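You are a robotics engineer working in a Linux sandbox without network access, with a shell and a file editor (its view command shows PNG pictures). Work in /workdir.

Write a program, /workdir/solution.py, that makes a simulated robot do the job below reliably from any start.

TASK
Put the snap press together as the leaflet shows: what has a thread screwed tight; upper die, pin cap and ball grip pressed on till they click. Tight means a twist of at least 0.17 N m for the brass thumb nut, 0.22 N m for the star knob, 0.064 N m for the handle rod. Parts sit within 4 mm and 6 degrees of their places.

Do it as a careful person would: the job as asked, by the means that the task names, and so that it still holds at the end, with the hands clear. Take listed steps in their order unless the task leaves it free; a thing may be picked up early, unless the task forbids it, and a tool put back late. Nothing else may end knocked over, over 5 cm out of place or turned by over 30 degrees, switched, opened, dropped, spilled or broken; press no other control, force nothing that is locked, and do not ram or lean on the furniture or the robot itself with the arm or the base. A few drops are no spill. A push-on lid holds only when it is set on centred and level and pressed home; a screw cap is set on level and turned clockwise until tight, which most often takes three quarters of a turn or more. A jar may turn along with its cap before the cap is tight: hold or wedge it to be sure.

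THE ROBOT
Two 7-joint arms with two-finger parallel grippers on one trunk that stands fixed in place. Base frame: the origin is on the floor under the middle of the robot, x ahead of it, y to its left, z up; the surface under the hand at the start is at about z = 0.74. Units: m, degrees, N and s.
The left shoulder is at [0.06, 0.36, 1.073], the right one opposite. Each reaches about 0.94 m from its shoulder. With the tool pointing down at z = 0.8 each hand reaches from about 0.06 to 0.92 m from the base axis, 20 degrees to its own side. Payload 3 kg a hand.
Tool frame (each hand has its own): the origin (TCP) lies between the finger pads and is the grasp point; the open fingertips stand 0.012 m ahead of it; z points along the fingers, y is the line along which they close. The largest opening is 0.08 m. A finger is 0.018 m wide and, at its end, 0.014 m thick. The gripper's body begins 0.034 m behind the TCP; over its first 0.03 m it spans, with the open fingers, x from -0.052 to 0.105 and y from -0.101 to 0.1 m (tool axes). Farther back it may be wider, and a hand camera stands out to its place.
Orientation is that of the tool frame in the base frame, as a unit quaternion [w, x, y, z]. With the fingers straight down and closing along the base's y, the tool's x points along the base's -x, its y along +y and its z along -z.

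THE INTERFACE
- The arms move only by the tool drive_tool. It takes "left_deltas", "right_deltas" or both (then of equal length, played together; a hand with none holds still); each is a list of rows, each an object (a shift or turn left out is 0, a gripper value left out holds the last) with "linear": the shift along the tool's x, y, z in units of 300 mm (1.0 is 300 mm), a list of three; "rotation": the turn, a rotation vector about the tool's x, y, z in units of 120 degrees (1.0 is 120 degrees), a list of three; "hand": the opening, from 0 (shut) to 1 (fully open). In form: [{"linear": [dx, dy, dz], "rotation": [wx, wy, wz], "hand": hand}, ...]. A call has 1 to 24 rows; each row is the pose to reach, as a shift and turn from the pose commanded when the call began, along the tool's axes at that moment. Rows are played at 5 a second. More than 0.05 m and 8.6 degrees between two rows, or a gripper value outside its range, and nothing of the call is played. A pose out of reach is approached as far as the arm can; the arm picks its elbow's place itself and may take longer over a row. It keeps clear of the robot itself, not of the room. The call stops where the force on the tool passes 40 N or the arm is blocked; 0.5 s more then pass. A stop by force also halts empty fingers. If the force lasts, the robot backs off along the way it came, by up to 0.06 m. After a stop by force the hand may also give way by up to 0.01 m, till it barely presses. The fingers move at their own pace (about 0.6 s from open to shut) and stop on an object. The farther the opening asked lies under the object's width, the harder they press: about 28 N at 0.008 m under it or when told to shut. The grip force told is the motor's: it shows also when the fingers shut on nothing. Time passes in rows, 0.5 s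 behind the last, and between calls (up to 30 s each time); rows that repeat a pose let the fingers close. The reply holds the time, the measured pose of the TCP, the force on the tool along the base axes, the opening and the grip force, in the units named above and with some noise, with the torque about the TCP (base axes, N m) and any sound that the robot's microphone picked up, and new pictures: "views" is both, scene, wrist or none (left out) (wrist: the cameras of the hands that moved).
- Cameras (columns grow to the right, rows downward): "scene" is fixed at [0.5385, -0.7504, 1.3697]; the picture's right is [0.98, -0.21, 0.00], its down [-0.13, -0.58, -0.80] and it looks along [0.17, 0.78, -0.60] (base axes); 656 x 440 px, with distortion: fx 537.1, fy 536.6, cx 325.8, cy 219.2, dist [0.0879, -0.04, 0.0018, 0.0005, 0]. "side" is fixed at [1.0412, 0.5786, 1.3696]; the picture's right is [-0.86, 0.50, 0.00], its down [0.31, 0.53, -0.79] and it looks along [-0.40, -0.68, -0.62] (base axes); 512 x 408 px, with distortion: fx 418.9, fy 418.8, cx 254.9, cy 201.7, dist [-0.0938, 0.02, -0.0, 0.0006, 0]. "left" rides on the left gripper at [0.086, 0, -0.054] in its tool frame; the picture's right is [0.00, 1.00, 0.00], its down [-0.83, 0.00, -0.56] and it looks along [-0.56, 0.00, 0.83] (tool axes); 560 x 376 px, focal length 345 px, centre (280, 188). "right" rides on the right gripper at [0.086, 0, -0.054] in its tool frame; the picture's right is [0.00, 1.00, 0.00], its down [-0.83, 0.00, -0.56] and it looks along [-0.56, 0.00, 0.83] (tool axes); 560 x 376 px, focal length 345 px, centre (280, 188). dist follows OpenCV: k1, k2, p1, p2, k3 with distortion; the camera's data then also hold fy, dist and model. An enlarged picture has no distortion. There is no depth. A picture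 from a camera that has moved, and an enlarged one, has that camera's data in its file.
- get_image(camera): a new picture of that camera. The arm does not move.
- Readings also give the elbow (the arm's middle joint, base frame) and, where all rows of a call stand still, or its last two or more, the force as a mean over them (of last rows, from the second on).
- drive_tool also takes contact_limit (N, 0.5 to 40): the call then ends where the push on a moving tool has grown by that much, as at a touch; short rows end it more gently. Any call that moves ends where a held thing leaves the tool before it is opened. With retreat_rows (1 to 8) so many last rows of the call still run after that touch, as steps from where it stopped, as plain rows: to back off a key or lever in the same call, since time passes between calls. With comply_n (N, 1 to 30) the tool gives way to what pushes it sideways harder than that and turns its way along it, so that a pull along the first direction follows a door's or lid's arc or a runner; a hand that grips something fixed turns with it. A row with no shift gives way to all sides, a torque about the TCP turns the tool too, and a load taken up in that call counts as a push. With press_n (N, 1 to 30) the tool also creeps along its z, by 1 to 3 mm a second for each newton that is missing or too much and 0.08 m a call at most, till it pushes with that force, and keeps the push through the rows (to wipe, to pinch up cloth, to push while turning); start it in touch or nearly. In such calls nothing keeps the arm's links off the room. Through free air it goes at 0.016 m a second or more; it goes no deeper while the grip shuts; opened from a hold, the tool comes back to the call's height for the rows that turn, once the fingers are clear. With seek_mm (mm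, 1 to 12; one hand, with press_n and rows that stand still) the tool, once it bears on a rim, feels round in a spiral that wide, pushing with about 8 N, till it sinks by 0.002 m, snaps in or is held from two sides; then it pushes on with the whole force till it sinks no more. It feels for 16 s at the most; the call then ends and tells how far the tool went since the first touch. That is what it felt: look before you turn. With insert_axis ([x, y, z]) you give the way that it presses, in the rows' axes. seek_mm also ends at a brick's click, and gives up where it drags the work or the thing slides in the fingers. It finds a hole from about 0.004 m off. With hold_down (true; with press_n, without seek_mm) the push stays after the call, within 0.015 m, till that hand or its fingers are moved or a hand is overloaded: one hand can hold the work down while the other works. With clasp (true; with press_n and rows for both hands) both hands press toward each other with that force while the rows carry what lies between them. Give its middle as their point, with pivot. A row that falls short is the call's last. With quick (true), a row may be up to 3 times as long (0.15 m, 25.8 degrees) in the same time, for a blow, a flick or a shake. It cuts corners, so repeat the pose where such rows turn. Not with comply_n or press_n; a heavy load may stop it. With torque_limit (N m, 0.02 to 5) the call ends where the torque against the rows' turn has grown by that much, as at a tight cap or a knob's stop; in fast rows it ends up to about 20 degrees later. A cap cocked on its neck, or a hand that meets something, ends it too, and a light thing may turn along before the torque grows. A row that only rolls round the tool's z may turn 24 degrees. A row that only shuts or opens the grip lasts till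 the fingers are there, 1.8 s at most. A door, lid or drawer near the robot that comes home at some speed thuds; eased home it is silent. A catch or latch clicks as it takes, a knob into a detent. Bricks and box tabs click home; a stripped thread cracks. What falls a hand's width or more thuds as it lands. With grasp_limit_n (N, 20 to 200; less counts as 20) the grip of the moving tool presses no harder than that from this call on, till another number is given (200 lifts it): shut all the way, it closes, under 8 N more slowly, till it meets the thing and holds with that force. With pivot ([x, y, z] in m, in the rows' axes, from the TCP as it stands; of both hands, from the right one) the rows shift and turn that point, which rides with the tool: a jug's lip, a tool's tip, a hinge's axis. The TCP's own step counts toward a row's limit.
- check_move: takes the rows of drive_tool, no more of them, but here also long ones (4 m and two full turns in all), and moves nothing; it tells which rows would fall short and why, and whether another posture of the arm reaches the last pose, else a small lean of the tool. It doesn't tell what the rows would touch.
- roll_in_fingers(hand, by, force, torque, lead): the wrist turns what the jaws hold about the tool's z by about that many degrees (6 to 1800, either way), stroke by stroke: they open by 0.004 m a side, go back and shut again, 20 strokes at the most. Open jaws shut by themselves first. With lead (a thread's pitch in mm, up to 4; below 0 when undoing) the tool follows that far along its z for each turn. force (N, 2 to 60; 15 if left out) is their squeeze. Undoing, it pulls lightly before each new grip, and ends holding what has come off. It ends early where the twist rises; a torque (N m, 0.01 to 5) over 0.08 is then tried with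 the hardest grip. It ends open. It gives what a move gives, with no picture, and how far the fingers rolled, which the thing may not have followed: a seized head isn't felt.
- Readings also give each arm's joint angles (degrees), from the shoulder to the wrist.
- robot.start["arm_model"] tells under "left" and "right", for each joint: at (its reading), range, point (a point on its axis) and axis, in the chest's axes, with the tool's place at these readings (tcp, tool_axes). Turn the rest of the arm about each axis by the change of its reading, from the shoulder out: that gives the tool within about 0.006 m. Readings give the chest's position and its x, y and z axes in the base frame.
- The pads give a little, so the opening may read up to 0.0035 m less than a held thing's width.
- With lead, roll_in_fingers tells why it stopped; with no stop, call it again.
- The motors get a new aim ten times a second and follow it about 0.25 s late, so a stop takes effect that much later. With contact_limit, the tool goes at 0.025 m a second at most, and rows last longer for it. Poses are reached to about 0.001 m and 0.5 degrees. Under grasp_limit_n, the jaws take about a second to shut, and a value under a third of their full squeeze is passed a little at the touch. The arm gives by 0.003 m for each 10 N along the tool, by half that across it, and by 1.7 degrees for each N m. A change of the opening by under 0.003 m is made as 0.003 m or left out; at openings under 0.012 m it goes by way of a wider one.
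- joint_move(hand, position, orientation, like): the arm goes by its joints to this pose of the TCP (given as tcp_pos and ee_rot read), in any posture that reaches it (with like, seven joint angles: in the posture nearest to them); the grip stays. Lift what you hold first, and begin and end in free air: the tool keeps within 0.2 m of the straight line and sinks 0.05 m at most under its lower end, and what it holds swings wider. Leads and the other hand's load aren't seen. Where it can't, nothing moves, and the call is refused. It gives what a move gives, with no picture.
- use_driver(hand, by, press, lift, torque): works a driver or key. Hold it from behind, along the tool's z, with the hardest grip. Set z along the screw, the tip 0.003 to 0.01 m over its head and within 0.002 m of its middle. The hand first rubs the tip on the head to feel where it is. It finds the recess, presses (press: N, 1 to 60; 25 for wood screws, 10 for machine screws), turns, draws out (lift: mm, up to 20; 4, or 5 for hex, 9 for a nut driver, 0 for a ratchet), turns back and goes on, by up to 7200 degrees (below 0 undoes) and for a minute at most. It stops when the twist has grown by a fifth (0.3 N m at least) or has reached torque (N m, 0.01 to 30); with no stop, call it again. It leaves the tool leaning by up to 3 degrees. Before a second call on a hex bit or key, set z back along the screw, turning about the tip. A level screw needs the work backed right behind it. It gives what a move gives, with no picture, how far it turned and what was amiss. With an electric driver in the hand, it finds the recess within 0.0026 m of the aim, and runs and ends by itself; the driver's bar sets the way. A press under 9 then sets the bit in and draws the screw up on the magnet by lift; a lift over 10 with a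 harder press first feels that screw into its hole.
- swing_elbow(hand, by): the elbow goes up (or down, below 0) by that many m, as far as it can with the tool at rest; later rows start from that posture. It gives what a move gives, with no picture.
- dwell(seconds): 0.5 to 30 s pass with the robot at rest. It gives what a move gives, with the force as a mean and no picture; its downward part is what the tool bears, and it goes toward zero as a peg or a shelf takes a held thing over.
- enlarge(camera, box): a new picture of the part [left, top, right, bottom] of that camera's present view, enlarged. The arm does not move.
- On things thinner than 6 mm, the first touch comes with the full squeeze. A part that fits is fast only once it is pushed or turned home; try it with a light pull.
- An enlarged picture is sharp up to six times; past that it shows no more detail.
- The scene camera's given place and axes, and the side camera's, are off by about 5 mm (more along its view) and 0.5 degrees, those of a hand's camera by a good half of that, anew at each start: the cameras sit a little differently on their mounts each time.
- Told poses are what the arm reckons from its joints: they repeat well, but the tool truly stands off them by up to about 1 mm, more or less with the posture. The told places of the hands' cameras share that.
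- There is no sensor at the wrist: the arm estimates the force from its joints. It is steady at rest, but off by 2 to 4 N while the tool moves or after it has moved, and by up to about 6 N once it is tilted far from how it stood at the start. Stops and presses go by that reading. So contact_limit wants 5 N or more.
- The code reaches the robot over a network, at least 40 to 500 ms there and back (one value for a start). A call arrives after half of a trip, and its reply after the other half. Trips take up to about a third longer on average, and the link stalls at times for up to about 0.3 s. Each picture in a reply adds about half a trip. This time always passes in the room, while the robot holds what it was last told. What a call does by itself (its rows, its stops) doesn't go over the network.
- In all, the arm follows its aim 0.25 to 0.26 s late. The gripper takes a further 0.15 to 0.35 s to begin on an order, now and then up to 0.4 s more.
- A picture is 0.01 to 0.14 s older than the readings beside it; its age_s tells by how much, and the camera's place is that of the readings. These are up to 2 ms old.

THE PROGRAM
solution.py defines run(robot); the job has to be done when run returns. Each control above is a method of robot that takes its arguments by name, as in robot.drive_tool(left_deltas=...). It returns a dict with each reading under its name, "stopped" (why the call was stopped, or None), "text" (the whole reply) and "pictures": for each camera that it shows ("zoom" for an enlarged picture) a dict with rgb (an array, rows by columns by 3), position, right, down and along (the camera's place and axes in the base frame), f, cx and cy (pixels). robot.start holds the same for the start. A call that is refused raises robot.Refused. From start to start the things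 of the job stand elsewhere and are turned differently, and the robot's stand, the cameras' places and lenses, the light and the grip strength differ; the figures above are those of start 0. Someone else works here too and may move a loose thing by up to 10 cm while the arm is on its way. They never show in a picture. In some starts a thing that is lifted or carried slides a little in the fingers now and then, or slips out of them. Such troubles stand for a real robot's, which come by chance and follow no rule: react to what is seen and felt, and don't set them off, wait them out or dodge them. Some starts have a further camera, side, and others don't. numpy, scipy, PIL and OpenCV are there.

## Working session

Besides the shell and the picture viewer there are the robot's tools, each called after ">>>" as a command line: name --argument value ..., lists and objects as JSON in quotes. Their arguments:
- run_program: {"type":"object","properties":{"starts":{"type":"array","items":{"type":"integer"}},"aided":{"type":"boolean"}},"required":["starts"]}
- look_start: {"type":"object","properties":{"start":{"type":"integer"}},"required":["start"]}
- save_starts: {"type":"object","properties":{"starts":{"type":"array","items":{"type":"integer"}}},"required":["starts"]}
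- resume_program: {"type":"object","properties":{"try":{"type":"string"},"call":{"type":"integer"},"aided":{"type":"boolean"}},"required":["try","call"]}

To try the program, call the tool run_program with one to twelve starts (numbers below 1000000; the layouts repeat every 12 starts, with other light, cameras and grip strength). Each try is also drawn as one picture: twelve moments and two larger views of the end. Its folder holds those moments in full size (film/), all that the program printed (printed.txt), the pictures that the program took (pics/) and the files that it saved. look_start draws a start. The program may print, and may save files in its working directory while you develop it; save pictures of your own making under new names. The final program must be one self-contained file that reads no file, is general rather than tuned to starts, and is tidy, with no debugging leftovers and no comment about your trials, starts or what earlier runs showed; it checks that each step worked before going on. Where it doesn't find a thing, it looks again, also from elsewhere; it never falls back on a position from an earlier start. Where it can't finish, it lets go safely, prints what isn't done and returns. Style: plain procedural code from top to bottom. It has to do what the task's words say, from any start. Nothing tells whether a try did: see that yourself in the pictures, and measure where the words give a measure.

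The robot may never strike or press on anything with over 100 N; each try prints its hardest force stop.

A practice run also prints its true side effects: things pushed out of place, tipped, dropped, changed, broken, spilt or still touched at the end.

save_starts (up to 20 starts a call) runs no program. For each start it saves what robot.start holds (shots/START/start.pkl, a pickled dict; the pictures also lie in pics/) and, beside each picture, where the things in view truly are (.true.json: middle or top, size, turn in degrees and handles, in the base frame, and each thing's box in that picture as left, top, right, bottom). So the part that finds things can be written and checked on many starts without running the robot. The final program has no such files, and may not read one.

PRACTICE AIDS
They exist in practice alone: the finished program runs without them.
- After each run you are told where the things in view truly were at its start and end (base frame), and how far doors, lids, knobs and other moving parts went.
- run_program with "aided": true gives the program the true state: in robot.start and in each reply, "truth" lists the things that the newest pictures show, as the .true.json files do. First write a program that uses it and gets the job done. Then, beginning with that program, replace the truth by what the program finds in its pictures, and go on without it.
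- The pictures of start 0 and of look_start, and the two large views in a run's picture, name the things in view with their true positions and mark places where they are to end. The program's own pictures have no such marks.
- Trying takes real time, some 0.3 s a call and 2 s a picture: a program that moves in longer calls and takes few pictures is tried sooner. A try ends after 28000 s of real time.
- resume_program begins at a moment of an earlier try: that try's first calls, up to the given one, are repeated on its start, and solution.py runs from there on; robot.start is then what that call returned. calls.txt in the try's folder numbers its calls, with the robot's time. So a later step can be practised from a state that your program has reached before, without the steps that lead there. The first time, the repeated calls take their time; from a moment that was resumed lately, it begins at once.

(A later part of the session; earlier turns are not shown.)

View /workdir/pics/m1.png

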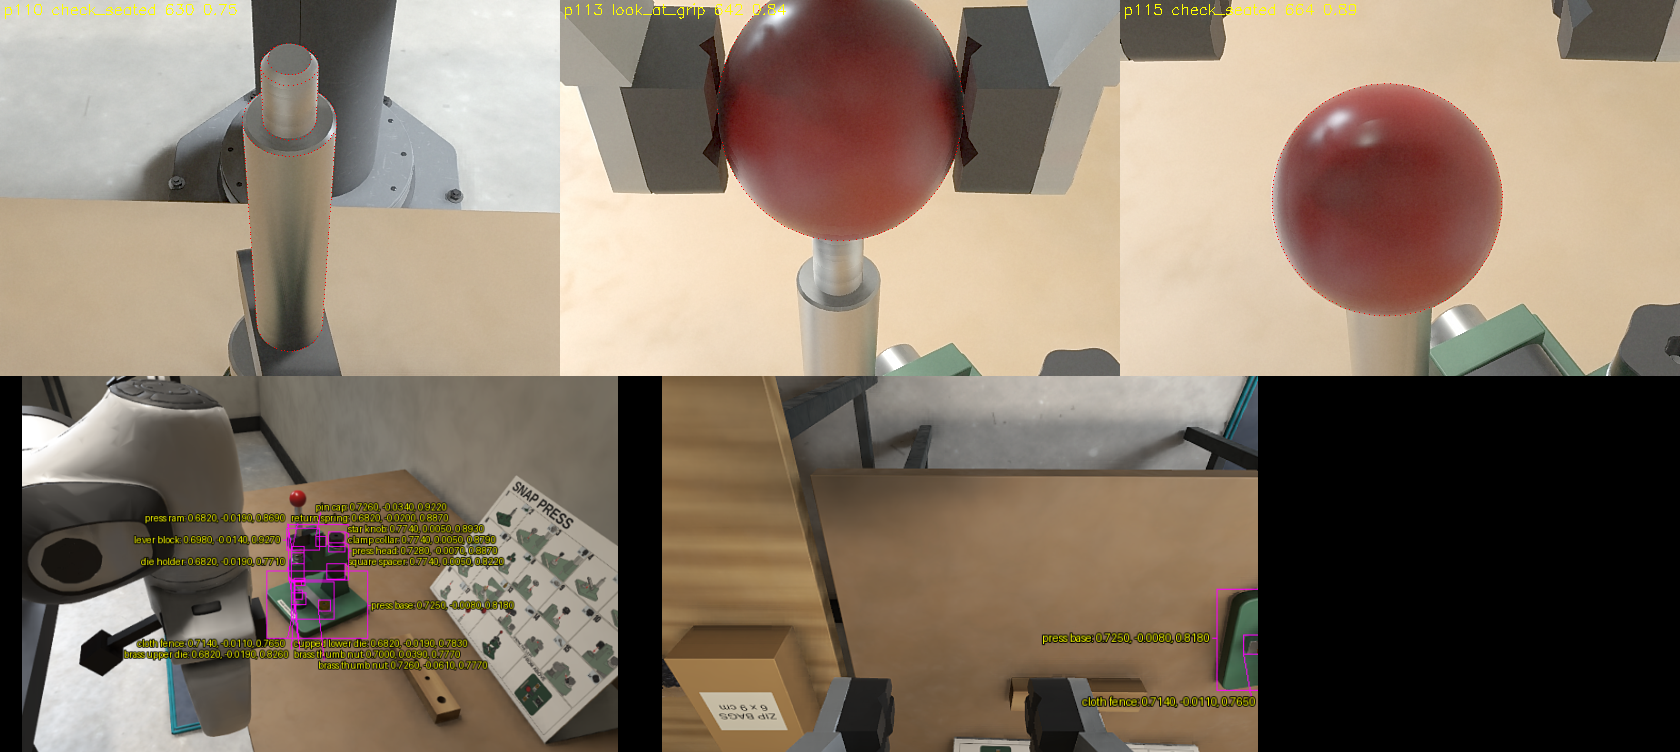

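```bash
cd /workdir && wc src/*.py dev/*.py && cat src/a_geom.py src/b_parts.py
```

```text
   177    843   6708 src/a_geom.py
   114    923   7130 src/b_parts.py
   158   1123   8523 src/c_fit.py
   141    751   6517 src/d_arm.py
   137   1016   7742 src/e_find.py
   350   2546  18121 src/f_plan.py
   315   1662  13366 src/g_work.py
     8     27    483 dev/ball.py
    44    121   2101 dev/base0.py
    21    133   1469 dev/det.py
    71    227   4682 dev/dims.py
    48    190   3297 dev/fing.py
    18     42    663 dev/fk.py
    64    376   3440 dev/hooks.py
    34     91   1808 dev/ik.py
    24     68   1424 dev/lay.py
    29    109   2061 dev/lib.py
    72    332   4757 dev/meas.py
    15     75    796 dev/mont.py
    28    127   1468 dev/plan.py
    59    134   4532 dev/pm.py
    24     79   1859 dev/rect.py
    17    102   1190 dev/show.py
    18     38   1001 dev/stitch.py
  1986  11135 105138 total
"""Assembles the hand snap press in the order of its leaflet.

Lengths are in mm, angles in degrees, poses are 4 x 4 matrices in the robot's base frame.
Parts are found by fitting their drawn outlines to the pictures of the hand cameras.
"""
import functools
import heapq
import itertools
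from types import SimpleNamespace

import cv2
import numpy as np
from scipy.spatial import ConvexHull
from scipy.spatial.transform import Rotation

# ---------------------------------------------------------------- poses

X, Y, Z = np.eye(3)


def shift(x=0.0, y=0.0, z=0.0):
    pose = np.eye(4)
    pose[:3, 3] = x, y, z
    return pose


def turn(x=0.0, y=0.0, z=0.0):
    pose = np.eye(4)
    pose[:3, :3] = cv2.Rodrigues(np.radians([x, y, z]))[0]
    return pose


def inv(pose):
    back = np.eye(4)
    back[:3, :3] = pose[:3, :3].T
    back[:3, 3] = -pose[:3, 3] @ pose[:3, :3]
    return back


def apply(pose, points):
    return np.asarray(points, float) @ pose[:3, :3].T + pose[:3, 3]


def rotvec(pose):
    return Rotation.from_matrix(pose[:3, :3]).as_rotvec(degrees=True)


def norm(vectors):
    return np.linalg.norm(vectors, axis=-1)


def unit(vectors):
    return vectors / np.maximum(norm(vectors), 1e-12)[..., None]


def wrap(angle, period=360):
    return (angle + period / 2) % period - period / 2


def ramp(values, none, full):
    return np.clip((values - none) / (full - none), 0, 1)


def yaw_of(pose):
    return np.degrees(np.arctan2(pose[1, 0], pose[0, 0]))


def angle_between(a, b):
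    return np.degrees(np.arctan2(norm(np.cross(a, b)), np.dot(a, b)))


def placed(pose, position):
    """The same orientation at another position."""
    moved = pose.copy()
    moved[:3, 3] = position
    return moved


def swing(a, b):
    """The least turn that takes direction a to direction b."""
    return turn(*(unit(np.cross(a, b)) * angle_between(a, b)))


def blend(a, b, share):
    return placed(a @ turn(*(rotvec(inv(a) @ b) * share)), a[:3, 3] + (b[:3, 3] - a[:3, 3]) * share)


# ---------------------------------------------------------------- shapes
# A shape is a union of convex pieces, plus rims (of holes) drawn on their faces.

def circle(radius, z, sides=40):
    angles = np.arange(sides) * 2 * np.pi / sides
    return np.c_[radius * np.cos(angles), radius * np.sin(angles), np.full(sides, float(z))]


def square(half, z):
    return np.array([[half, half, z], [-half, half, z], [-half, -half, z], [half, -half, z]], float)


def lathe(*profile, section=circle):
    """Corners of the convex piece with the given (radius, height) sections."""
    return np.vstack([section(radius, z) for radius, z in profile])


def box(xs, ys, zs):
    return np.array(list(itertools.product(xs, ys, zs)), float)


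def rounded(xs, ys, radii, z, inset=0.0):
    """A rectangle with round corners; radii go anticlockwise from the +x +y corner."""
    corners = []
    for k, (x, y) in enumerate([(1, 1), (0, 1), (0, 0), (1, 0)]):
        arc = np.radians(np.linspace(90 * k, 90 * k + 90, 7))
        middle = xs[x] + (1 - 2 * x) * radii[k], ys[y] + (1 - 2 * y) * radii[k], z
        corners.append(middle + (radii[k] - inset) * np.c_[np.cos(arc), np.sin(arc), 0 * arc])
    return np.vstack(corners)


def along_edges(starts, ends, spacing):
    """Points spread evenly along edges, and the edge that each lies on."""
    counts = np.maximum(1, np.round(norm(ends - starts) / spacing)).astype(int)
    edge = np.repeat(np.arange(len(starts)), counts)
    share = (np.arange(len(edge)) - np.repeat(np.cumsum(counts) - counts, counts) + 0.5) / counts[edge]
    return starts[edge] + (ends - starts)[edge] * share[:, None], edge, (norm(ends - starts) / counts)[edge]


def depth_outside(shape, points):
    """About how far each point (in the shape's frame) lies outside it; below 0 is inside."""
    return np.min([(points @ planes[:, :3].T + planes[:, 3]).max(-1) for planes in shape.planes], axis=0)


def make_shape(pieces, rims=(), spacing=1.0):
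    """pieces: (tone, corners); rims: (closed line, normal of the face that it lies on)."""
    shape = SimpleNamespace(tones=[tone for tone, _ in pieces], corners=[c for _, c in pieces], planes=[])
    edges = []
    for corners in shape.corners:
        hull = ConvexHull(corners)
        shape.planes.append(hull.equations[np.unique(hull.equations.round(4), axis=0, return_index=True)[1]])
        normals = hull.equations[:, :3]
        for k in range(3):
            other = hull.neighbors[:, k]
            real = (other > np.arange(len(other))) & ((normals * normals[other]).sum(1) < 0.99999)
            ends = [corners[hull.simplices[real, (k + i) % 3]] for i in (1, 2)]
            edges.append(np.stack(ends + [normals[real], normals[other[real]]], 1))
    solid_edges = sum(len(e) for e in edges)
    for line, normal in rims:
        edges.append(np.stack([line, np.roll(line, 1, 0), 0 * line + normal, 0 * line + normal], 1))
    starts, ends, side_a, side_b = np.vstack(edges).transpose(1, 0, 2)
    points, edge, length = along_edges(starts, ends, spacing)
    tangent, side_a, side_b = unit(ends - starts)[edge], side_a[edge], side_b[edge]
    rim = edge >= solid_edges
    sharp = rim | ((side_a * side_b).sum(1) < np.cos(np.radians(33)))
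    around = [np.cos(a) * side_a + np.sin(a) * np.cross(tangent, side_a) for a in np.radians(np.arange(15, 360, 30))]
    filled = sum(depth_outside(shape, points + 0.1 * way) < 0 for way in around)
    keep = rim | ((filled < 12) & ~(sharp & (filled == 6)))     # neither buried nor a flush seam
    shape.points, shape.tangent, shape.length = points[keep], tangent[keep], length[keep]
    shape.side_a, shape.side_b, shape.sharp = side_a[keep], side_b[keep], sharp[keep]
    every = np.vstack(shape.corners)
    shape.low, shape.high = every.min(0), every.max(0)
    shape.middle = (shape.low + shape.high) / 2
    shape.radius = norm(every - shape.middle).max()
    shape.feelers = shape.points[np.unique((shape.points / 2.5).round(), axis=0, return_index=True)[1]]
    return shape


def gap(these, those, limit):
    """About the least distance between two lists of (shape, pose) bodies, up to a limit."""
    for a, b in itertools.product(these, those):
        if norm(apply(a[1], a[0].middle) - apply(b[1], b[0].middle)) < a[0].radius + b[0].radius + limit:
            for (shape, pose), (other, other_pose) in (a, b), (b, a):
                points = apply(inv(pose) @ other_pose, other.feelers)
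                points = points[((points > shape.low - limit) & (points < shape.high + limit)).all(1)]
                if len(points):
                    limit = max(0.0, min(limit, depth_outside(shape, points).min()))
        if limit <= 0:
            break
    return limit


# ---------------------------------------------------------------- the kit
# Each part's frame: origin in the end that goes in first, z pointing out of its seat, x toward the press's back.

SIDEWAYS = turn(x=90)
RAM_X, COLUMN_X, STUD_X, STUD_Y = -45.0, 50.0, -13.0, 52.0      # on the base
HEAD_X, PIVOT_X, PIVOT_Z = 3.0, -9.1, 82.2                      # the head on the base; the pivot in the head
LEVER_HOLE_X, LEVER_STUD_X = 21.95, -9.9


def peg(radius, bottom, top, low_chamfer=0.0, chamfer=0.0):
    profile = [(radius - low_chamfer, bottom), (radius, bottom + low_chamfer),
               (radius, top - chamfer), (radius - chamfer, top)]
    return lathe(*dict.fromkeys(profile))


def cross_holes(x, half_width, z, radius):
    return [(apply(shift(x, s * half_width, z) @ SIDEWAYS, circle(radius, 0)), s * Y) for s in (-1, 1)]


def make_base():
    fillet = [(3, 0)] + [(16.5 + 3.3 * np.sin(a), 3.3 - 3.3 * np.cos(a)) for a in np.radians([0, 22, 45, 68, 90])]
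    plate = np.vstack([rounded((-85, 85), (-85, 85), [14] * 4, z, inset) for z, inset in fillet])
    return make_shape(
        [("green", plate), ("green", peg(17.8, 19.8, 30.8) + RAM_X * X),
         ("green", lathe((24, 19.8), (18, 62.8), section=square) + COLUMN_X * X),
         ("steel", lathe((10, 62.8), (10, 131.8), (8, 133.9), section=square) + COLUMN_X * X),
         ("steel", peg(3.85, 133.9, 155.7, chamfer=1) + COLUMN_X * X)]
        + [("steel", peg(2.85, 19.8, 41.6, chamfer=0.8) + (STUD_X, y, 0)) for y in (-STUD_Y, STUD_Y)],
        [(circle(9.8, 30.8) + RAM_X * X, Z), (box((-79.6, -68.4), (-35.1, 35.1), (19.8,))[[0, 1, 3, 2]], Z)], 2)


def make_head():
    nose, across = (RAM_X - HEAD_X) * X, (-17.95, 17.95)
    neck = np.vstack([box((-22.9,), across, (0, 34.8)), box((-38,), (-12, 12), (0, 34.8))])
    pieces = [box((-22.9, 65), across, (0, 34.8)), neck, peg(17.9, 0, 34.8) + nose, peg(15.65, 34.8, 37.7) + nose,
              box((-22.9, 3.8), across, (34.8, 69.5)), box((3.8, 7.8), (-17.7, 17.7), (34.8, 87.6)),
              box((-22.9, 3.8), (8.7, 17.95), (69.5, 94.7)), box((-22.9, 3.8), (-17.95, -8.7), (69.5, 94.7))]
    rims = [(circle(13.3, 37.7) + nose, Z), (square(10.15, 34.8) + (COLUMN_X - HEAD_X) * X, Z)]
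    return make_shape([("green", p) for p in pieces], rims + cross_holes(PIVOT_X, 17.95, PIVOT_Z, 4.25), 1.2)


def make_lever():
    body = np.vstack([apply(SIDEWAYS, rounded((-33.9, 33.9), (0, 23.9), [6, 8.1, 3.8, 6], y)) for y in (-7.95, 7.95)])
    return make_shape([("black", body), ("steel", peg(3.95, 23.9, 35.7, chamfer=0.95) + LEVER_STUD_X * X)],
                      cross_holes(LEVER_HOLE_X, 7.95, 11.95, 4.3))


def make_knob():
    arc = np.radians(np.arange(-30, 31, 7.5))
    edge = np.vstack([[0, 0], (15.85 + 1.05 * np.cos(6 * arc))[:, None] * np.c_[np.cos(arc), np.sin(arc)]])
    lobe = np.vstack([np.c_[edge, np.full(len(edge), z)] for z in (9.1, 20.8)])
    return turned("black", peg(8.9, 0, 9.1), *(apply(turn(z=a), lobe) for a in range(0, 360, 60)), below=5.4, above=4.05)


def turned(tone, *pieces, below=0.0, above=0.0):
    """A lathe-turned part, with the radii of the bores in its ends."""
    ends = (below, 0, -Z), (above, pieces[-1][:, 2].max(), Z)
    return make_shape([(tone, p) for p in pieces], [(circle(r, z), normal) for r, z, normal in ends if r], 0.7)


SHAPES = {
    "base": make_base(), "head": make_head(), "lever": make_lever(), "knob": make_knob(),
    "leaflet": make_shape([("paper", np.vstack([box((0, 6), (-210, 210), (0,)), box((145,), (-210, 210), (266,))]))],
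                          spacing=4),
    "rack": make_shape([("wood", box((-22, 22), (-95, 95), (0, 25.8)))], spacing=2),
    "fence": make_shape([("steel", box((-10.9, 10.9), (-69.9, 69.9), (0, 9.9)))],
                        [(circle(3.45, 9.9) + y * Y, Z) for y in (-STUD_Y, STUD_Y)]),
    "spacer": make_shape([("black", lathe((14, 0), (14, 35), section=square))],
                         [(square(11.45, 35), Z), (square(11.45, 0), -Z)]),
    "spring": turned("steel", lathe((10.5, 1), (11.2, 1.3), (11.5, 2), (11.5, 22), (11.2, 22.7), (10.5, 23))),
    "holder": turned("steel", peg(9.4, 0, 11), peg(14.85, 11, 20.9), below=4.3, above=5.45),
    "nut": turned("brass", peg(7.35, 0, 5.1), peg(12.15, 5.1, 13.85), below=4.2, above=3.25),
    "collar": turned("steel", peg(16.4, 0, 7.85), below=5.4, above=5.4),
    "cap": turned("black", peg(7.8, 0, 13.95), below=5.25),
    "ram": turned("steel", peg(12.45, 69.9, 79.9, chamfer=1), peg(7.97, 0, 69.9, low_chamfer=1.3), below=4.65),
    "ball": turned("red", lathe(*[(15.87 * np.cos(a), 13 + 15.87 * np.sin(a)) for a in np.radians(range(-55, 90, 8))]),
                   below=5.2),
    "lower die": turned("black", peg(3.95, 0, 9, low_chamfer=1), peg(8.15, 9, 20.95)),
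    "upper die": turned("brass", peg(3.48, 0, 10, low_chamfer=1), peg(6.47, 10, 24, chamfer=2),
                        lathe((2, 24), (1.2, 26))),
    "pin": turned("steel", peg(3.98, 0, 45.85, low_chamfer=1.8), peg(7.97, 45.85, 55.85, chamfer=1)),
    "rod": turned("steel", peg(6.96, 0, 64.4), peg(3.95, 64.4, 76.8, chamfer=1), below=5.2),
}
SHAPES["first nut"] = SHAPES["second nut"] = SHAPES.pop("nut")
KEYED = {"head": 360, "fence": 180, "lever": 360, "spacer": 90}       # the least turn after which a part fits again
PERIODS = KEYED | {"leaflet": 360, "base": 360, "rack": 360, "knob": 60}    # and after which a thing looks the same
LAID_OUT = {name: np.eye(4) for name in SHAPES} | {"ram": shift(z=79.9) @ turn(y=180)}
RACKED = {"lower die": shift(0, 70, 17), "upper die": shift(0, 25, 16), "pin": shift(0, -20, 4), "rod": shift(0, -70, 4)}

# The hand in its tool frame; the finger is the +y one, shut.
FINGERTIP, PAD_MIDDLE = 12.0, 3.3
PAD = apply(SIDEWAYS, rounded((-8.52, 8.52), (-5.33, FINGERTIP), [3.9, 3.9, 0, 0], 0))
FINGER = make_shape(
    [("black", np.vstack([PAD, PAD + 9.38 * Y])), ("steel", np.vstack([PAD + 9.53 * Y, PAD + 14.34 * Y])),
     ("steel", np.vstack([box((-8.52, 8.52), (8.14, 14.34), (-5.33,)), box((-10.3, 10.3), (17.4, 28.5), (-23,))])),
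     ("steel", box((-10.5, 10.5), (12.5, 28.5), (-34, -23)))], spacing=0.5)
HAND = make_shape(
    [("steel", np.vstack([box((-20, 20), (-102, 102), (-34, -100)), circle(32, -108, 12)])),
     ("black", box((-52, -20), (-22, 22), (-86, -42))),
     ("black", apply(shift(95, 0, -65) @ turn(y=-34), box((-14, 14), (-17, 17), (-13, 13)))),
     ("black", np.vstack([box((28,), (-8, 8), (-103, -90)), box((85,), (-8, 8), (-78, -64))])),
     ("steel", box((-25, 25), (-100, 100), (-150, -100))),
     ("steel", np.vstack([circle(48, z, 12) for z in (-108, -270)]))], spacing=4)
# The forearm: origin in the wrist, z toward the elbow, y along the wrist's hinge toward the side that bulges.
FOREARM = make_shape(
    [("steel", apply(SIDEWAYS, np.vstack([circle(50, 56, 12), circle(50, -110, 12), circle(40, -131, 12)]))),
     ("steel", np.vstack([circle(35, 0, 12) + 95 * Y, circle(58, 200, 12)])),
     ("steel", np.vstack([circle(58, z, 12) for z in (200, 330)]))], spacing=12)


def fingers(tool, width):
    return [(FINGER, tool @ turn(z=a) @ shift(y=width / 2)) for a in (0, 180)]
```

```bash
cd /workdir && cat src/c_fit.py src/d_arm.py
```

```text
# ---------------------------------------------------------------- outlines in pictures

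def camera_pose(view):
    return view.told @ MOUNT[view.hand]


def project(view, points, camera=None):
    local = apply(inv(camera_pose(view) if camera is None else camera), points)
    return local[..., :2] / np.maximum(local[..., 2:], 1.0) * view.f + view.centre


def in_frame(view, pixels, margin=3):
    height, width = view.image.shape[:2]
    return ((pixels >= margin) & (pixels <= (width - 1 - margin, height - 1 - margin))).all(-1)


def sample(image, pixels):
    """Image values at an (n, m, 2) array of pixel positions."""
    return cv2.remap(image, pixels.astype(np.float32), None, cv2.INTER_LINEAR)


def hidden(points, eye, bodies):
    """Which points cannot be seen from the eye because one of the (shape, pose) bodies is in the way."""
    covered = np.zeros(len(points), bool)
    for shape, pose in bodies:
        local, source = apply(inv(pose), points), apply(inv(pose), eye)
        way = unit(source - local)
        for corners, planes in zip(shape.corners, shape.planes):
            middle = corners.mean(0)
            near = np.flatnonzero(~covered & (norm(np.cross(middle - local, way)) < norm(corners - middle).max()))
            height = local[near] @ planes[:, :3].T + planes[:, 3] + 0.05
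            rate = way[near] @ planes[:, :3].T + 1e-9
            reach = -height / rate
            enter = np.where(rate < 0, reach, 0).max(1, initial=0)
            leave = np.where(rate > 0, reach, np.inf).min(1)
            covered[near] = (enter < leave) & (enter < norm(source - local[near]))
    return covered


def outline(view, shape, pose, others=(), most=400):
    """The shape's visible edge points (in its frame), their pixels and the edges' normals in the picture."""
    eye = camera_pose(view)[:3, 3]
    sight = unit(apply(inv(pose), eye) - shape.points)
    face_a, face_b = (sight * shape.side_a).sum(1), (sight * shape.side_b).sum(1)
    shown = np.flatnonzero((face_a * face_b < 0) | (shape.sharp & (np.minimum(face_a, face_b) > 0.08)))
    points = apply(pose, shape.points[shown])
    pixels = project(view, points)
    run = project(view, points + 0.1 * shape.tangent[shown] @ pose[:3, :3].T) - pixels
    drawn = np.cumsum(norm(run) * 10 * shape.length[shown] * in_frame(view, pixels))
    pick = np.flatnonzero(np.diff(np.floor(drawn / max(1.5, drawn[-1] / most)), prepend=0))
    pick = pick[~hidden(points[pick], eye, [(shape, pose), *others, *view.blockers])]
    return shape.points[shown[pick]], pixels[pick], unit(run[pick]) @ [[0, 1], [-1, 0]]


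def prepare(view, rgb):
    """Gives the view its colour gradients and a field that tells how clearly an edge runs in which direction."""
    view.image = rgb.astype(np.float32)
    grey = view.image.mean(2, keepdims=True)
    smooth = cv2.GaussianBlur(grey + 1.5 * (view.image - grey), (0, 0), 0.9)
    level = cv2.GaussianBlur(grey, (0, 0), 8)[..., None] + 30
    view.dx, view.dy = (cv2.Sobel(smooth, cv2.CV_32F, i, 1 - i, scale=0.125) / level for i in (1, 0))
    xx, xy, yy = ((a * b).sum(2) for a, b in ((view.dx, view.dx), (view.dx, view.dy), (view.dy, view.dy)))
    view.grain = max(0.003, float(np.sqrt(np.percentile(xx + yy, 40))))
    view.field = np.dstack([xx - yy, 2 * xy]) / (xx + yy + (3.5 * view.grain) ** 2)[..., None]


def doubled(normals):
    return np.stack([normals[..., 0] ** 2 - normals[..., 1] ** 2, 2 * normals[..., 0] * normals[..., 1]], -1)


def edges_across(view, pixels, normals, reach):
    """Offsets and strengths of the picture's edges along each normal; the strength is 0 where there is none."""
    steps = np.arange(-reach - 1, reach + 2)
    line = pixels[:, None] + steps[:, None] * normals[:, None]
    side = (normals @ [[0, 1], [-1, 0]])[:, None]
    dx, dy = (sum(sample(g, line + k * side) for k in (-2, 0, 2)) / 3 for g in (view.dx, view.dy))
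    nx, ny = normals[:, None, None, 0], normals[:, None, None, 1]
    across, along = norm(dx * nx + dy * ny), norm(dy * nx - dx * ny)[:, 1:-1]
    before, here, after = across[:, :-2], across[:, 1:-1], across[:, 2:]
    peak = (here > before) & (here >= after) & (here > 1.6 * view.grain) & (here > 2 * along)
    offsets = steps[1:-1] + np.where(peak, 0.5 * (before - after) / np.minimum(before - 2 * here + after, -1e-9), 0)
    return offsets, peak * here / (here + 5 * view.grain)


def fit(sights, pose, spread, axes=np.eye(3), pivot=None):
    """Fits a rigid group of shapes to pictures; gives its pose and the share of its outline that was seen.

    sights: (view, frame that the pose is given in, [(shape, pose in the group)], other bodies in the base frame).
    spread: how far the pose may be off, as three shifts along and three turns about the axes through the pivot.
    """
    spread = np.maximum(spread, 1e-3)
    shape, local = sights[0][2][0]
    centre = shift(*(apply(pose @ local, shape.middle) if pivot is None else pivot))
    centre[:3, :3] = axes

    def changed(change):
        return centre @ shift(*change[:3]) @ turn(*change[3:]) @ inv(centre) @ pose

    def outlines(change, most):
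        """For each view: outline pixels, their normals, how they move with the change, and pixels per mm."""
        found, now = [], changed(change)
        for view, frame, members, others in sights:
            bodies = [(shape, frame @ now @ local) for shape, local in members]
            seen = [outline(view, *body, bodies[:k] + bodies[k + 1:] + others, most) for k, body in enumerate(bodies)]
            points = np.vstack([apply(local, s[0]) for (_, local), s in zip(members, seen)])
            if len(points) >= 20:
                pixels, normals = (np.vstack([s[k] for s in seen]) for k in (1, 2))
                moves = [project(view, apply(frame @ changed(change + d), points)) - pixels for d in np.eye(6) * 0.01]
                scale = view.f / norm(apply(frame @ now, points.mean(0)) - view.told[:3, 3])
                found.append((view, pixels, normals, np.stack(moves) / 0.01, scale))
        return found

    def search(found):
        """The likeliest changes, by drawing ever closer round the best ones."""
        draw = np.random.default_rng(0)
        blur = max(norm(np.einsum("knd,nd,k->nk", m, n, spread)).mean() for _, _, n, m, _ in found) / 7
        best, width = np.zeros((1, 6)), 1.2
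        while True:
            tries = best[draw.integers(len(best), size=1500)] + draw.normal(size=(1500, 6)) * spread * width
            tries = np.vstack([best, tries])
            score = 0
            for view, pixels, normals, moves, _ in found:
                field = cv2.GaussianBlur(view.field, (0, 0), max(blur, 0.7))
                there = pixels.astype(np.float32) + np.tensordot(tries.astype(np.float32), moves.astype(np.float32), 1)
                score = score + np.tensordot(sample(field, there), doubled(normals).astype(np.float32), 2)
            order = np.argsort(-score * np.exp(-0.008 * ((tries / spread) ** 2).sum(1)))
            best = tries[order[:40]]
            if blur < 1.5:
                return best[0]
            blur, width = blur * 0.45, width * 0.4

    def refine(change, tolerance):
        edges = []
        for view, pixels, normals, moves, scale in outlines(change, 400):
            edges.append((np.einsum("knd,nd->nk", moves, normals), max(1.0, 0.15 * scale),
                          *edges_across(view, pixels, normals, int(3 * tolerance * max(1.0, 0.15 * scale)) + 1)))
        step, shares = np.zeros(6), [[0.0]]
        for _ in range(8 if edges else 0):
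            matrix, vector, shares = np.diag(spread ** -2.0), -change / spread ** 2, []
            for rates, fuzz, offsets, strength in edges:
                closeness = np.exp(-0.5 * ((offsets - (rates @ step)[:, None]) / (tolerance * fuzz)) ** 2)
                total = (strength * closeness).sum(1)
                weight = total / (total + 0.1) / (tolerance * fuzz) ** 2 / 4
                matrix = matrix + rates.T @ (rates * weight[:, None])
                vector = vector + rates.T @ (weight * (strength * closeness * offsets).sum(1) / (total + 1e-9))
                shares.append(((strength > 0) * closeness).max(1))
            step = np.linalg.solve(matrix, vector)
        return change + step, np.concatenate(shares).mean()

    found = outlines(np.zeros(6), 150)
    if not found:
        return pose, 0.0
    change = search(found)
    for tolerance in (2.0, 1.2, 0.8):
        change, seen = refine(change, tolerance)
    return changed(change), seen


# ---------------------------------------------------------------- moving the arms

HANDS = ("left", "right")
SIDE = {"left": 1, "right": -1}
OTHER = {"left": "right", "right": "left"}
DOWN = turn(y=180)
CAMERA = shift(86.2, 0, -54.35) @ turn(y=-34.2) @ turn(z=90)    # where it is told to be on the tool
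MOUNT = {}      # hand -> the camera's true pose in its told one
ARMS = {}       # hand -> readings, and the commanded pose as aim
JOB = SimpleNamespace(heard="")


class Trouble(Exception):
    """A step did not work."""


def read(reply):
    JOB.heard += str(reply.get("heard") or "")
    for hand, arm in ARMS.items():
        if hand + "_tcp_pos" in reply:
            arm.pose = shift(*(1000 * np.array(reply[hand + "_tcp_pos"]) + arm.bias))
            arm.pose[:3, :3] = Rotation.from_quat(np.roll(reply[hand + "_ee_rot"], -1)).as_matrix()
            arm.width = 1000 * reply[hand + "_gripper_width"]
            arm.force, arm.torque = np.array(reply[hand + "_force"]), np.array(reply[hand + "_wrist_torque"])
    return reply


def told_pose(picture):
    pose = shift(*(1000 * np.asarray(picture["position"])))
    pose[:3, :3] = Rotation.from_matrix(np.c_[picture["right"], picture["down"], picture["along"]]).as_matrix()
    return pose


def wake(robot):
    JOB.robot, JOB.table, JOB.in_rack = robot, 740.0, list(RACKED)
    for hand in HANDS:
        picture = robot.start["pictures"][hand]
        tool = told_pose(picture) @ inv(CAMERA)
        shoulder = np.add(robot.start["chest position"], robot.start["arm_model"][hand]["point"][0])
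        ARMS[hand] = SimpleNamespace(bias=tool[:3, 3] - 1000 * np.array(robot.start[hand + "_tcp_pos"]),
                                     aim=tool, doubt=0.0, shoulder=1000 * shoulder, holds=None, grip=None,
                                     f=picture["f"], size=np.array(picture["rgb"].shape[1::-1]))
        MOUNT[hand] = np.eye(4)
    read(robot.start)


def as_rows(hand, path):
    rows, turned = [], np.zeros(3)
    for step in inv(ARMS[hand].aim) @ path:
        either = np.array([rotvec(step), rotvec(step) - 360 * unit(rotvec(step))])
        turned = either[norm(either - turned).argmin()]
        rows.append({"linear": (step[:3, 3] / 300).tolist(), "rotation": (turned / 120).tolist()})
    return rows


def play(poses, openings=None, **options):
    """One call of drive_tool: poses maps a hand to its rows' poses, openings (one a row) go to the first hand."""
    rows = {hand + "_deltas": as_rows(hand, path) for hand, path in poses.items()}
    for row, opening in zip(next(iter(rows.values())), openings or []):
        row["hand"] = float(np.clip(opening / 80, 0, 1))
    reply = read(JOB.robot.drive_tool(**rows, **options))
    for hand, path in poses.items():
        arm = ARMS[hand]
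        if "on the row's line" in reply["text"]:
            line = unit(path[-1][:3, 3] - arm.aim[:3, 3])
            arm.aim, arm.doubt = shift(*(line * (line @ (arm.pose - arm.aim)[:3, 3]))) @ arm.aim, arm.doubt + 0.5
        elif reply["stopped"] or "press_n" in options:
            arm.aim, arm.doubt = arm.pose, 5.0
        else:
            arm.aim = path[-1]
    return reply


def settle(hand):
    """In free air the tool is at its aim but for friction, so its reading mends an aim that a stop left in doubt."""
    arm = ARMS[hand]
    arm.doubt = (arm.doubt + 0.03) / (arm.doubt + 1.03)
    arm.aim = blend(arm.aim, arm.pose, arm.doubt)


def rows_along(start, waypoints, pace):
    """Poses through the waypoints, at most pace apart, that start and end softly and keep to sharp corners."""
    corners = [start, *waypoints]
    shifts = np.diff([pose[:3, 3] for pose in corners], axis=0)
    turns = np.array([norm(rotvec(inv(a) @ b)) for a, b in zip(corners, corners[1:])])
    clock = np.r_[0, np.cumsum(np.maximum(norm(shifts) / pace, turns / 8.3) + 1e-6)]
    moving = np.flatnonzero(norm(shifts) > 0.01)
    stops = [0, *(clock[k] for j, k in zip(moving, moving[1:]) if angle_between(shifts[j], shifts[k]) > 35), clock[-1]]
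    poses = []
    for begin, end in zip(stops, stops[1:]):
        soft = int(end - begin > 0.6 and pace > 8)
        weights = np.cumsum([0.5] * soft + [1] * max(1 - soft, int(np.ceil(end - begin - 0.9 * soft))) + [0.4] * soft)
        for moment in begin + (end - begin) * weights / weights[-1]:
            k = min(np.searchsorted(clock, moment), len(clock) - 1)
            poses.append(blend(corners[k - 1], corners[k], ramp(moment, clock[k - 1], clock[k])))
    return poses


def move_both(routes, opening=None, pace=45.0, rest=0, **options):
    """Moves hands along their routes together, then rests for some rows; stops at the first stop."""
    paths = {hand: rows_along(ARMS[hand].aim, route, pace) for hand, route in routes.items()}
    count = max(map(len, paths.values())) + rest
    for first in range(0, count, 24):
        rows = range(first, min(first + 24, count))
        reply = play({hand: [path[min(k, len(path) - 1)] for k in rows] for hand, path in paths.items()},
                     None if opening is None else [opening] * len(rows), **options)
        if reply["stopped"]:
            break
    return reply


def move(hand, *route, **options):
    return move_both({hand: route}, **options)


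def blank_view(hand):
    """The geometry of the hand camera's whole picture."""
    return SimpleNamespace(hand=hand, told=ARMS[hand].pose @ CAMERA, f=ARMS[hand].f, centre=ARMS[hand].size / 2)


def view_of(hand, picture):
    told, other = told_pose(picture), ARMS[OTHER[hand]]
    view = SimpleNamespace(hand=hand, told=told, tool=told @ inv(CAMERA), width=ARMS[hand].width, f=picture["f"],
                           centre=np.array([picture["cx"], picture["cy"]]) - 0.5)
    view.blockers = fingers(view.tool, view.width) + fingers(other.pose, other.width) + [(HAND, other.pose)]
    prepare(view, picture["rgb"])
    return view


def photograph(hand, points=None):
    """A new view from the hand's camera, enlarged round the given points."""
    if points is None:
        return view_of(hand, JOB.robot.get_image(camera=hand)["pictures"][hand])
    size = ARMS[hand].size
    pixels = np.clip(project(blank_view(hand), points), 0, size)
    half = size / 2 * np.clip((np.ptp(pixels, axis=0) / size).max(), 1 / 6, 1)
    middle = np.clip((pixels.min(0) + pixels.max(0)) / 2, half, size - half)
    frame = np.round(np.r_[middle - half, middle + half]).astype(int).tolist()
    return view_of(hand, JOB.robot.enlarge(camera=hand, box=frame)["pictures"]["zoom"])
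```

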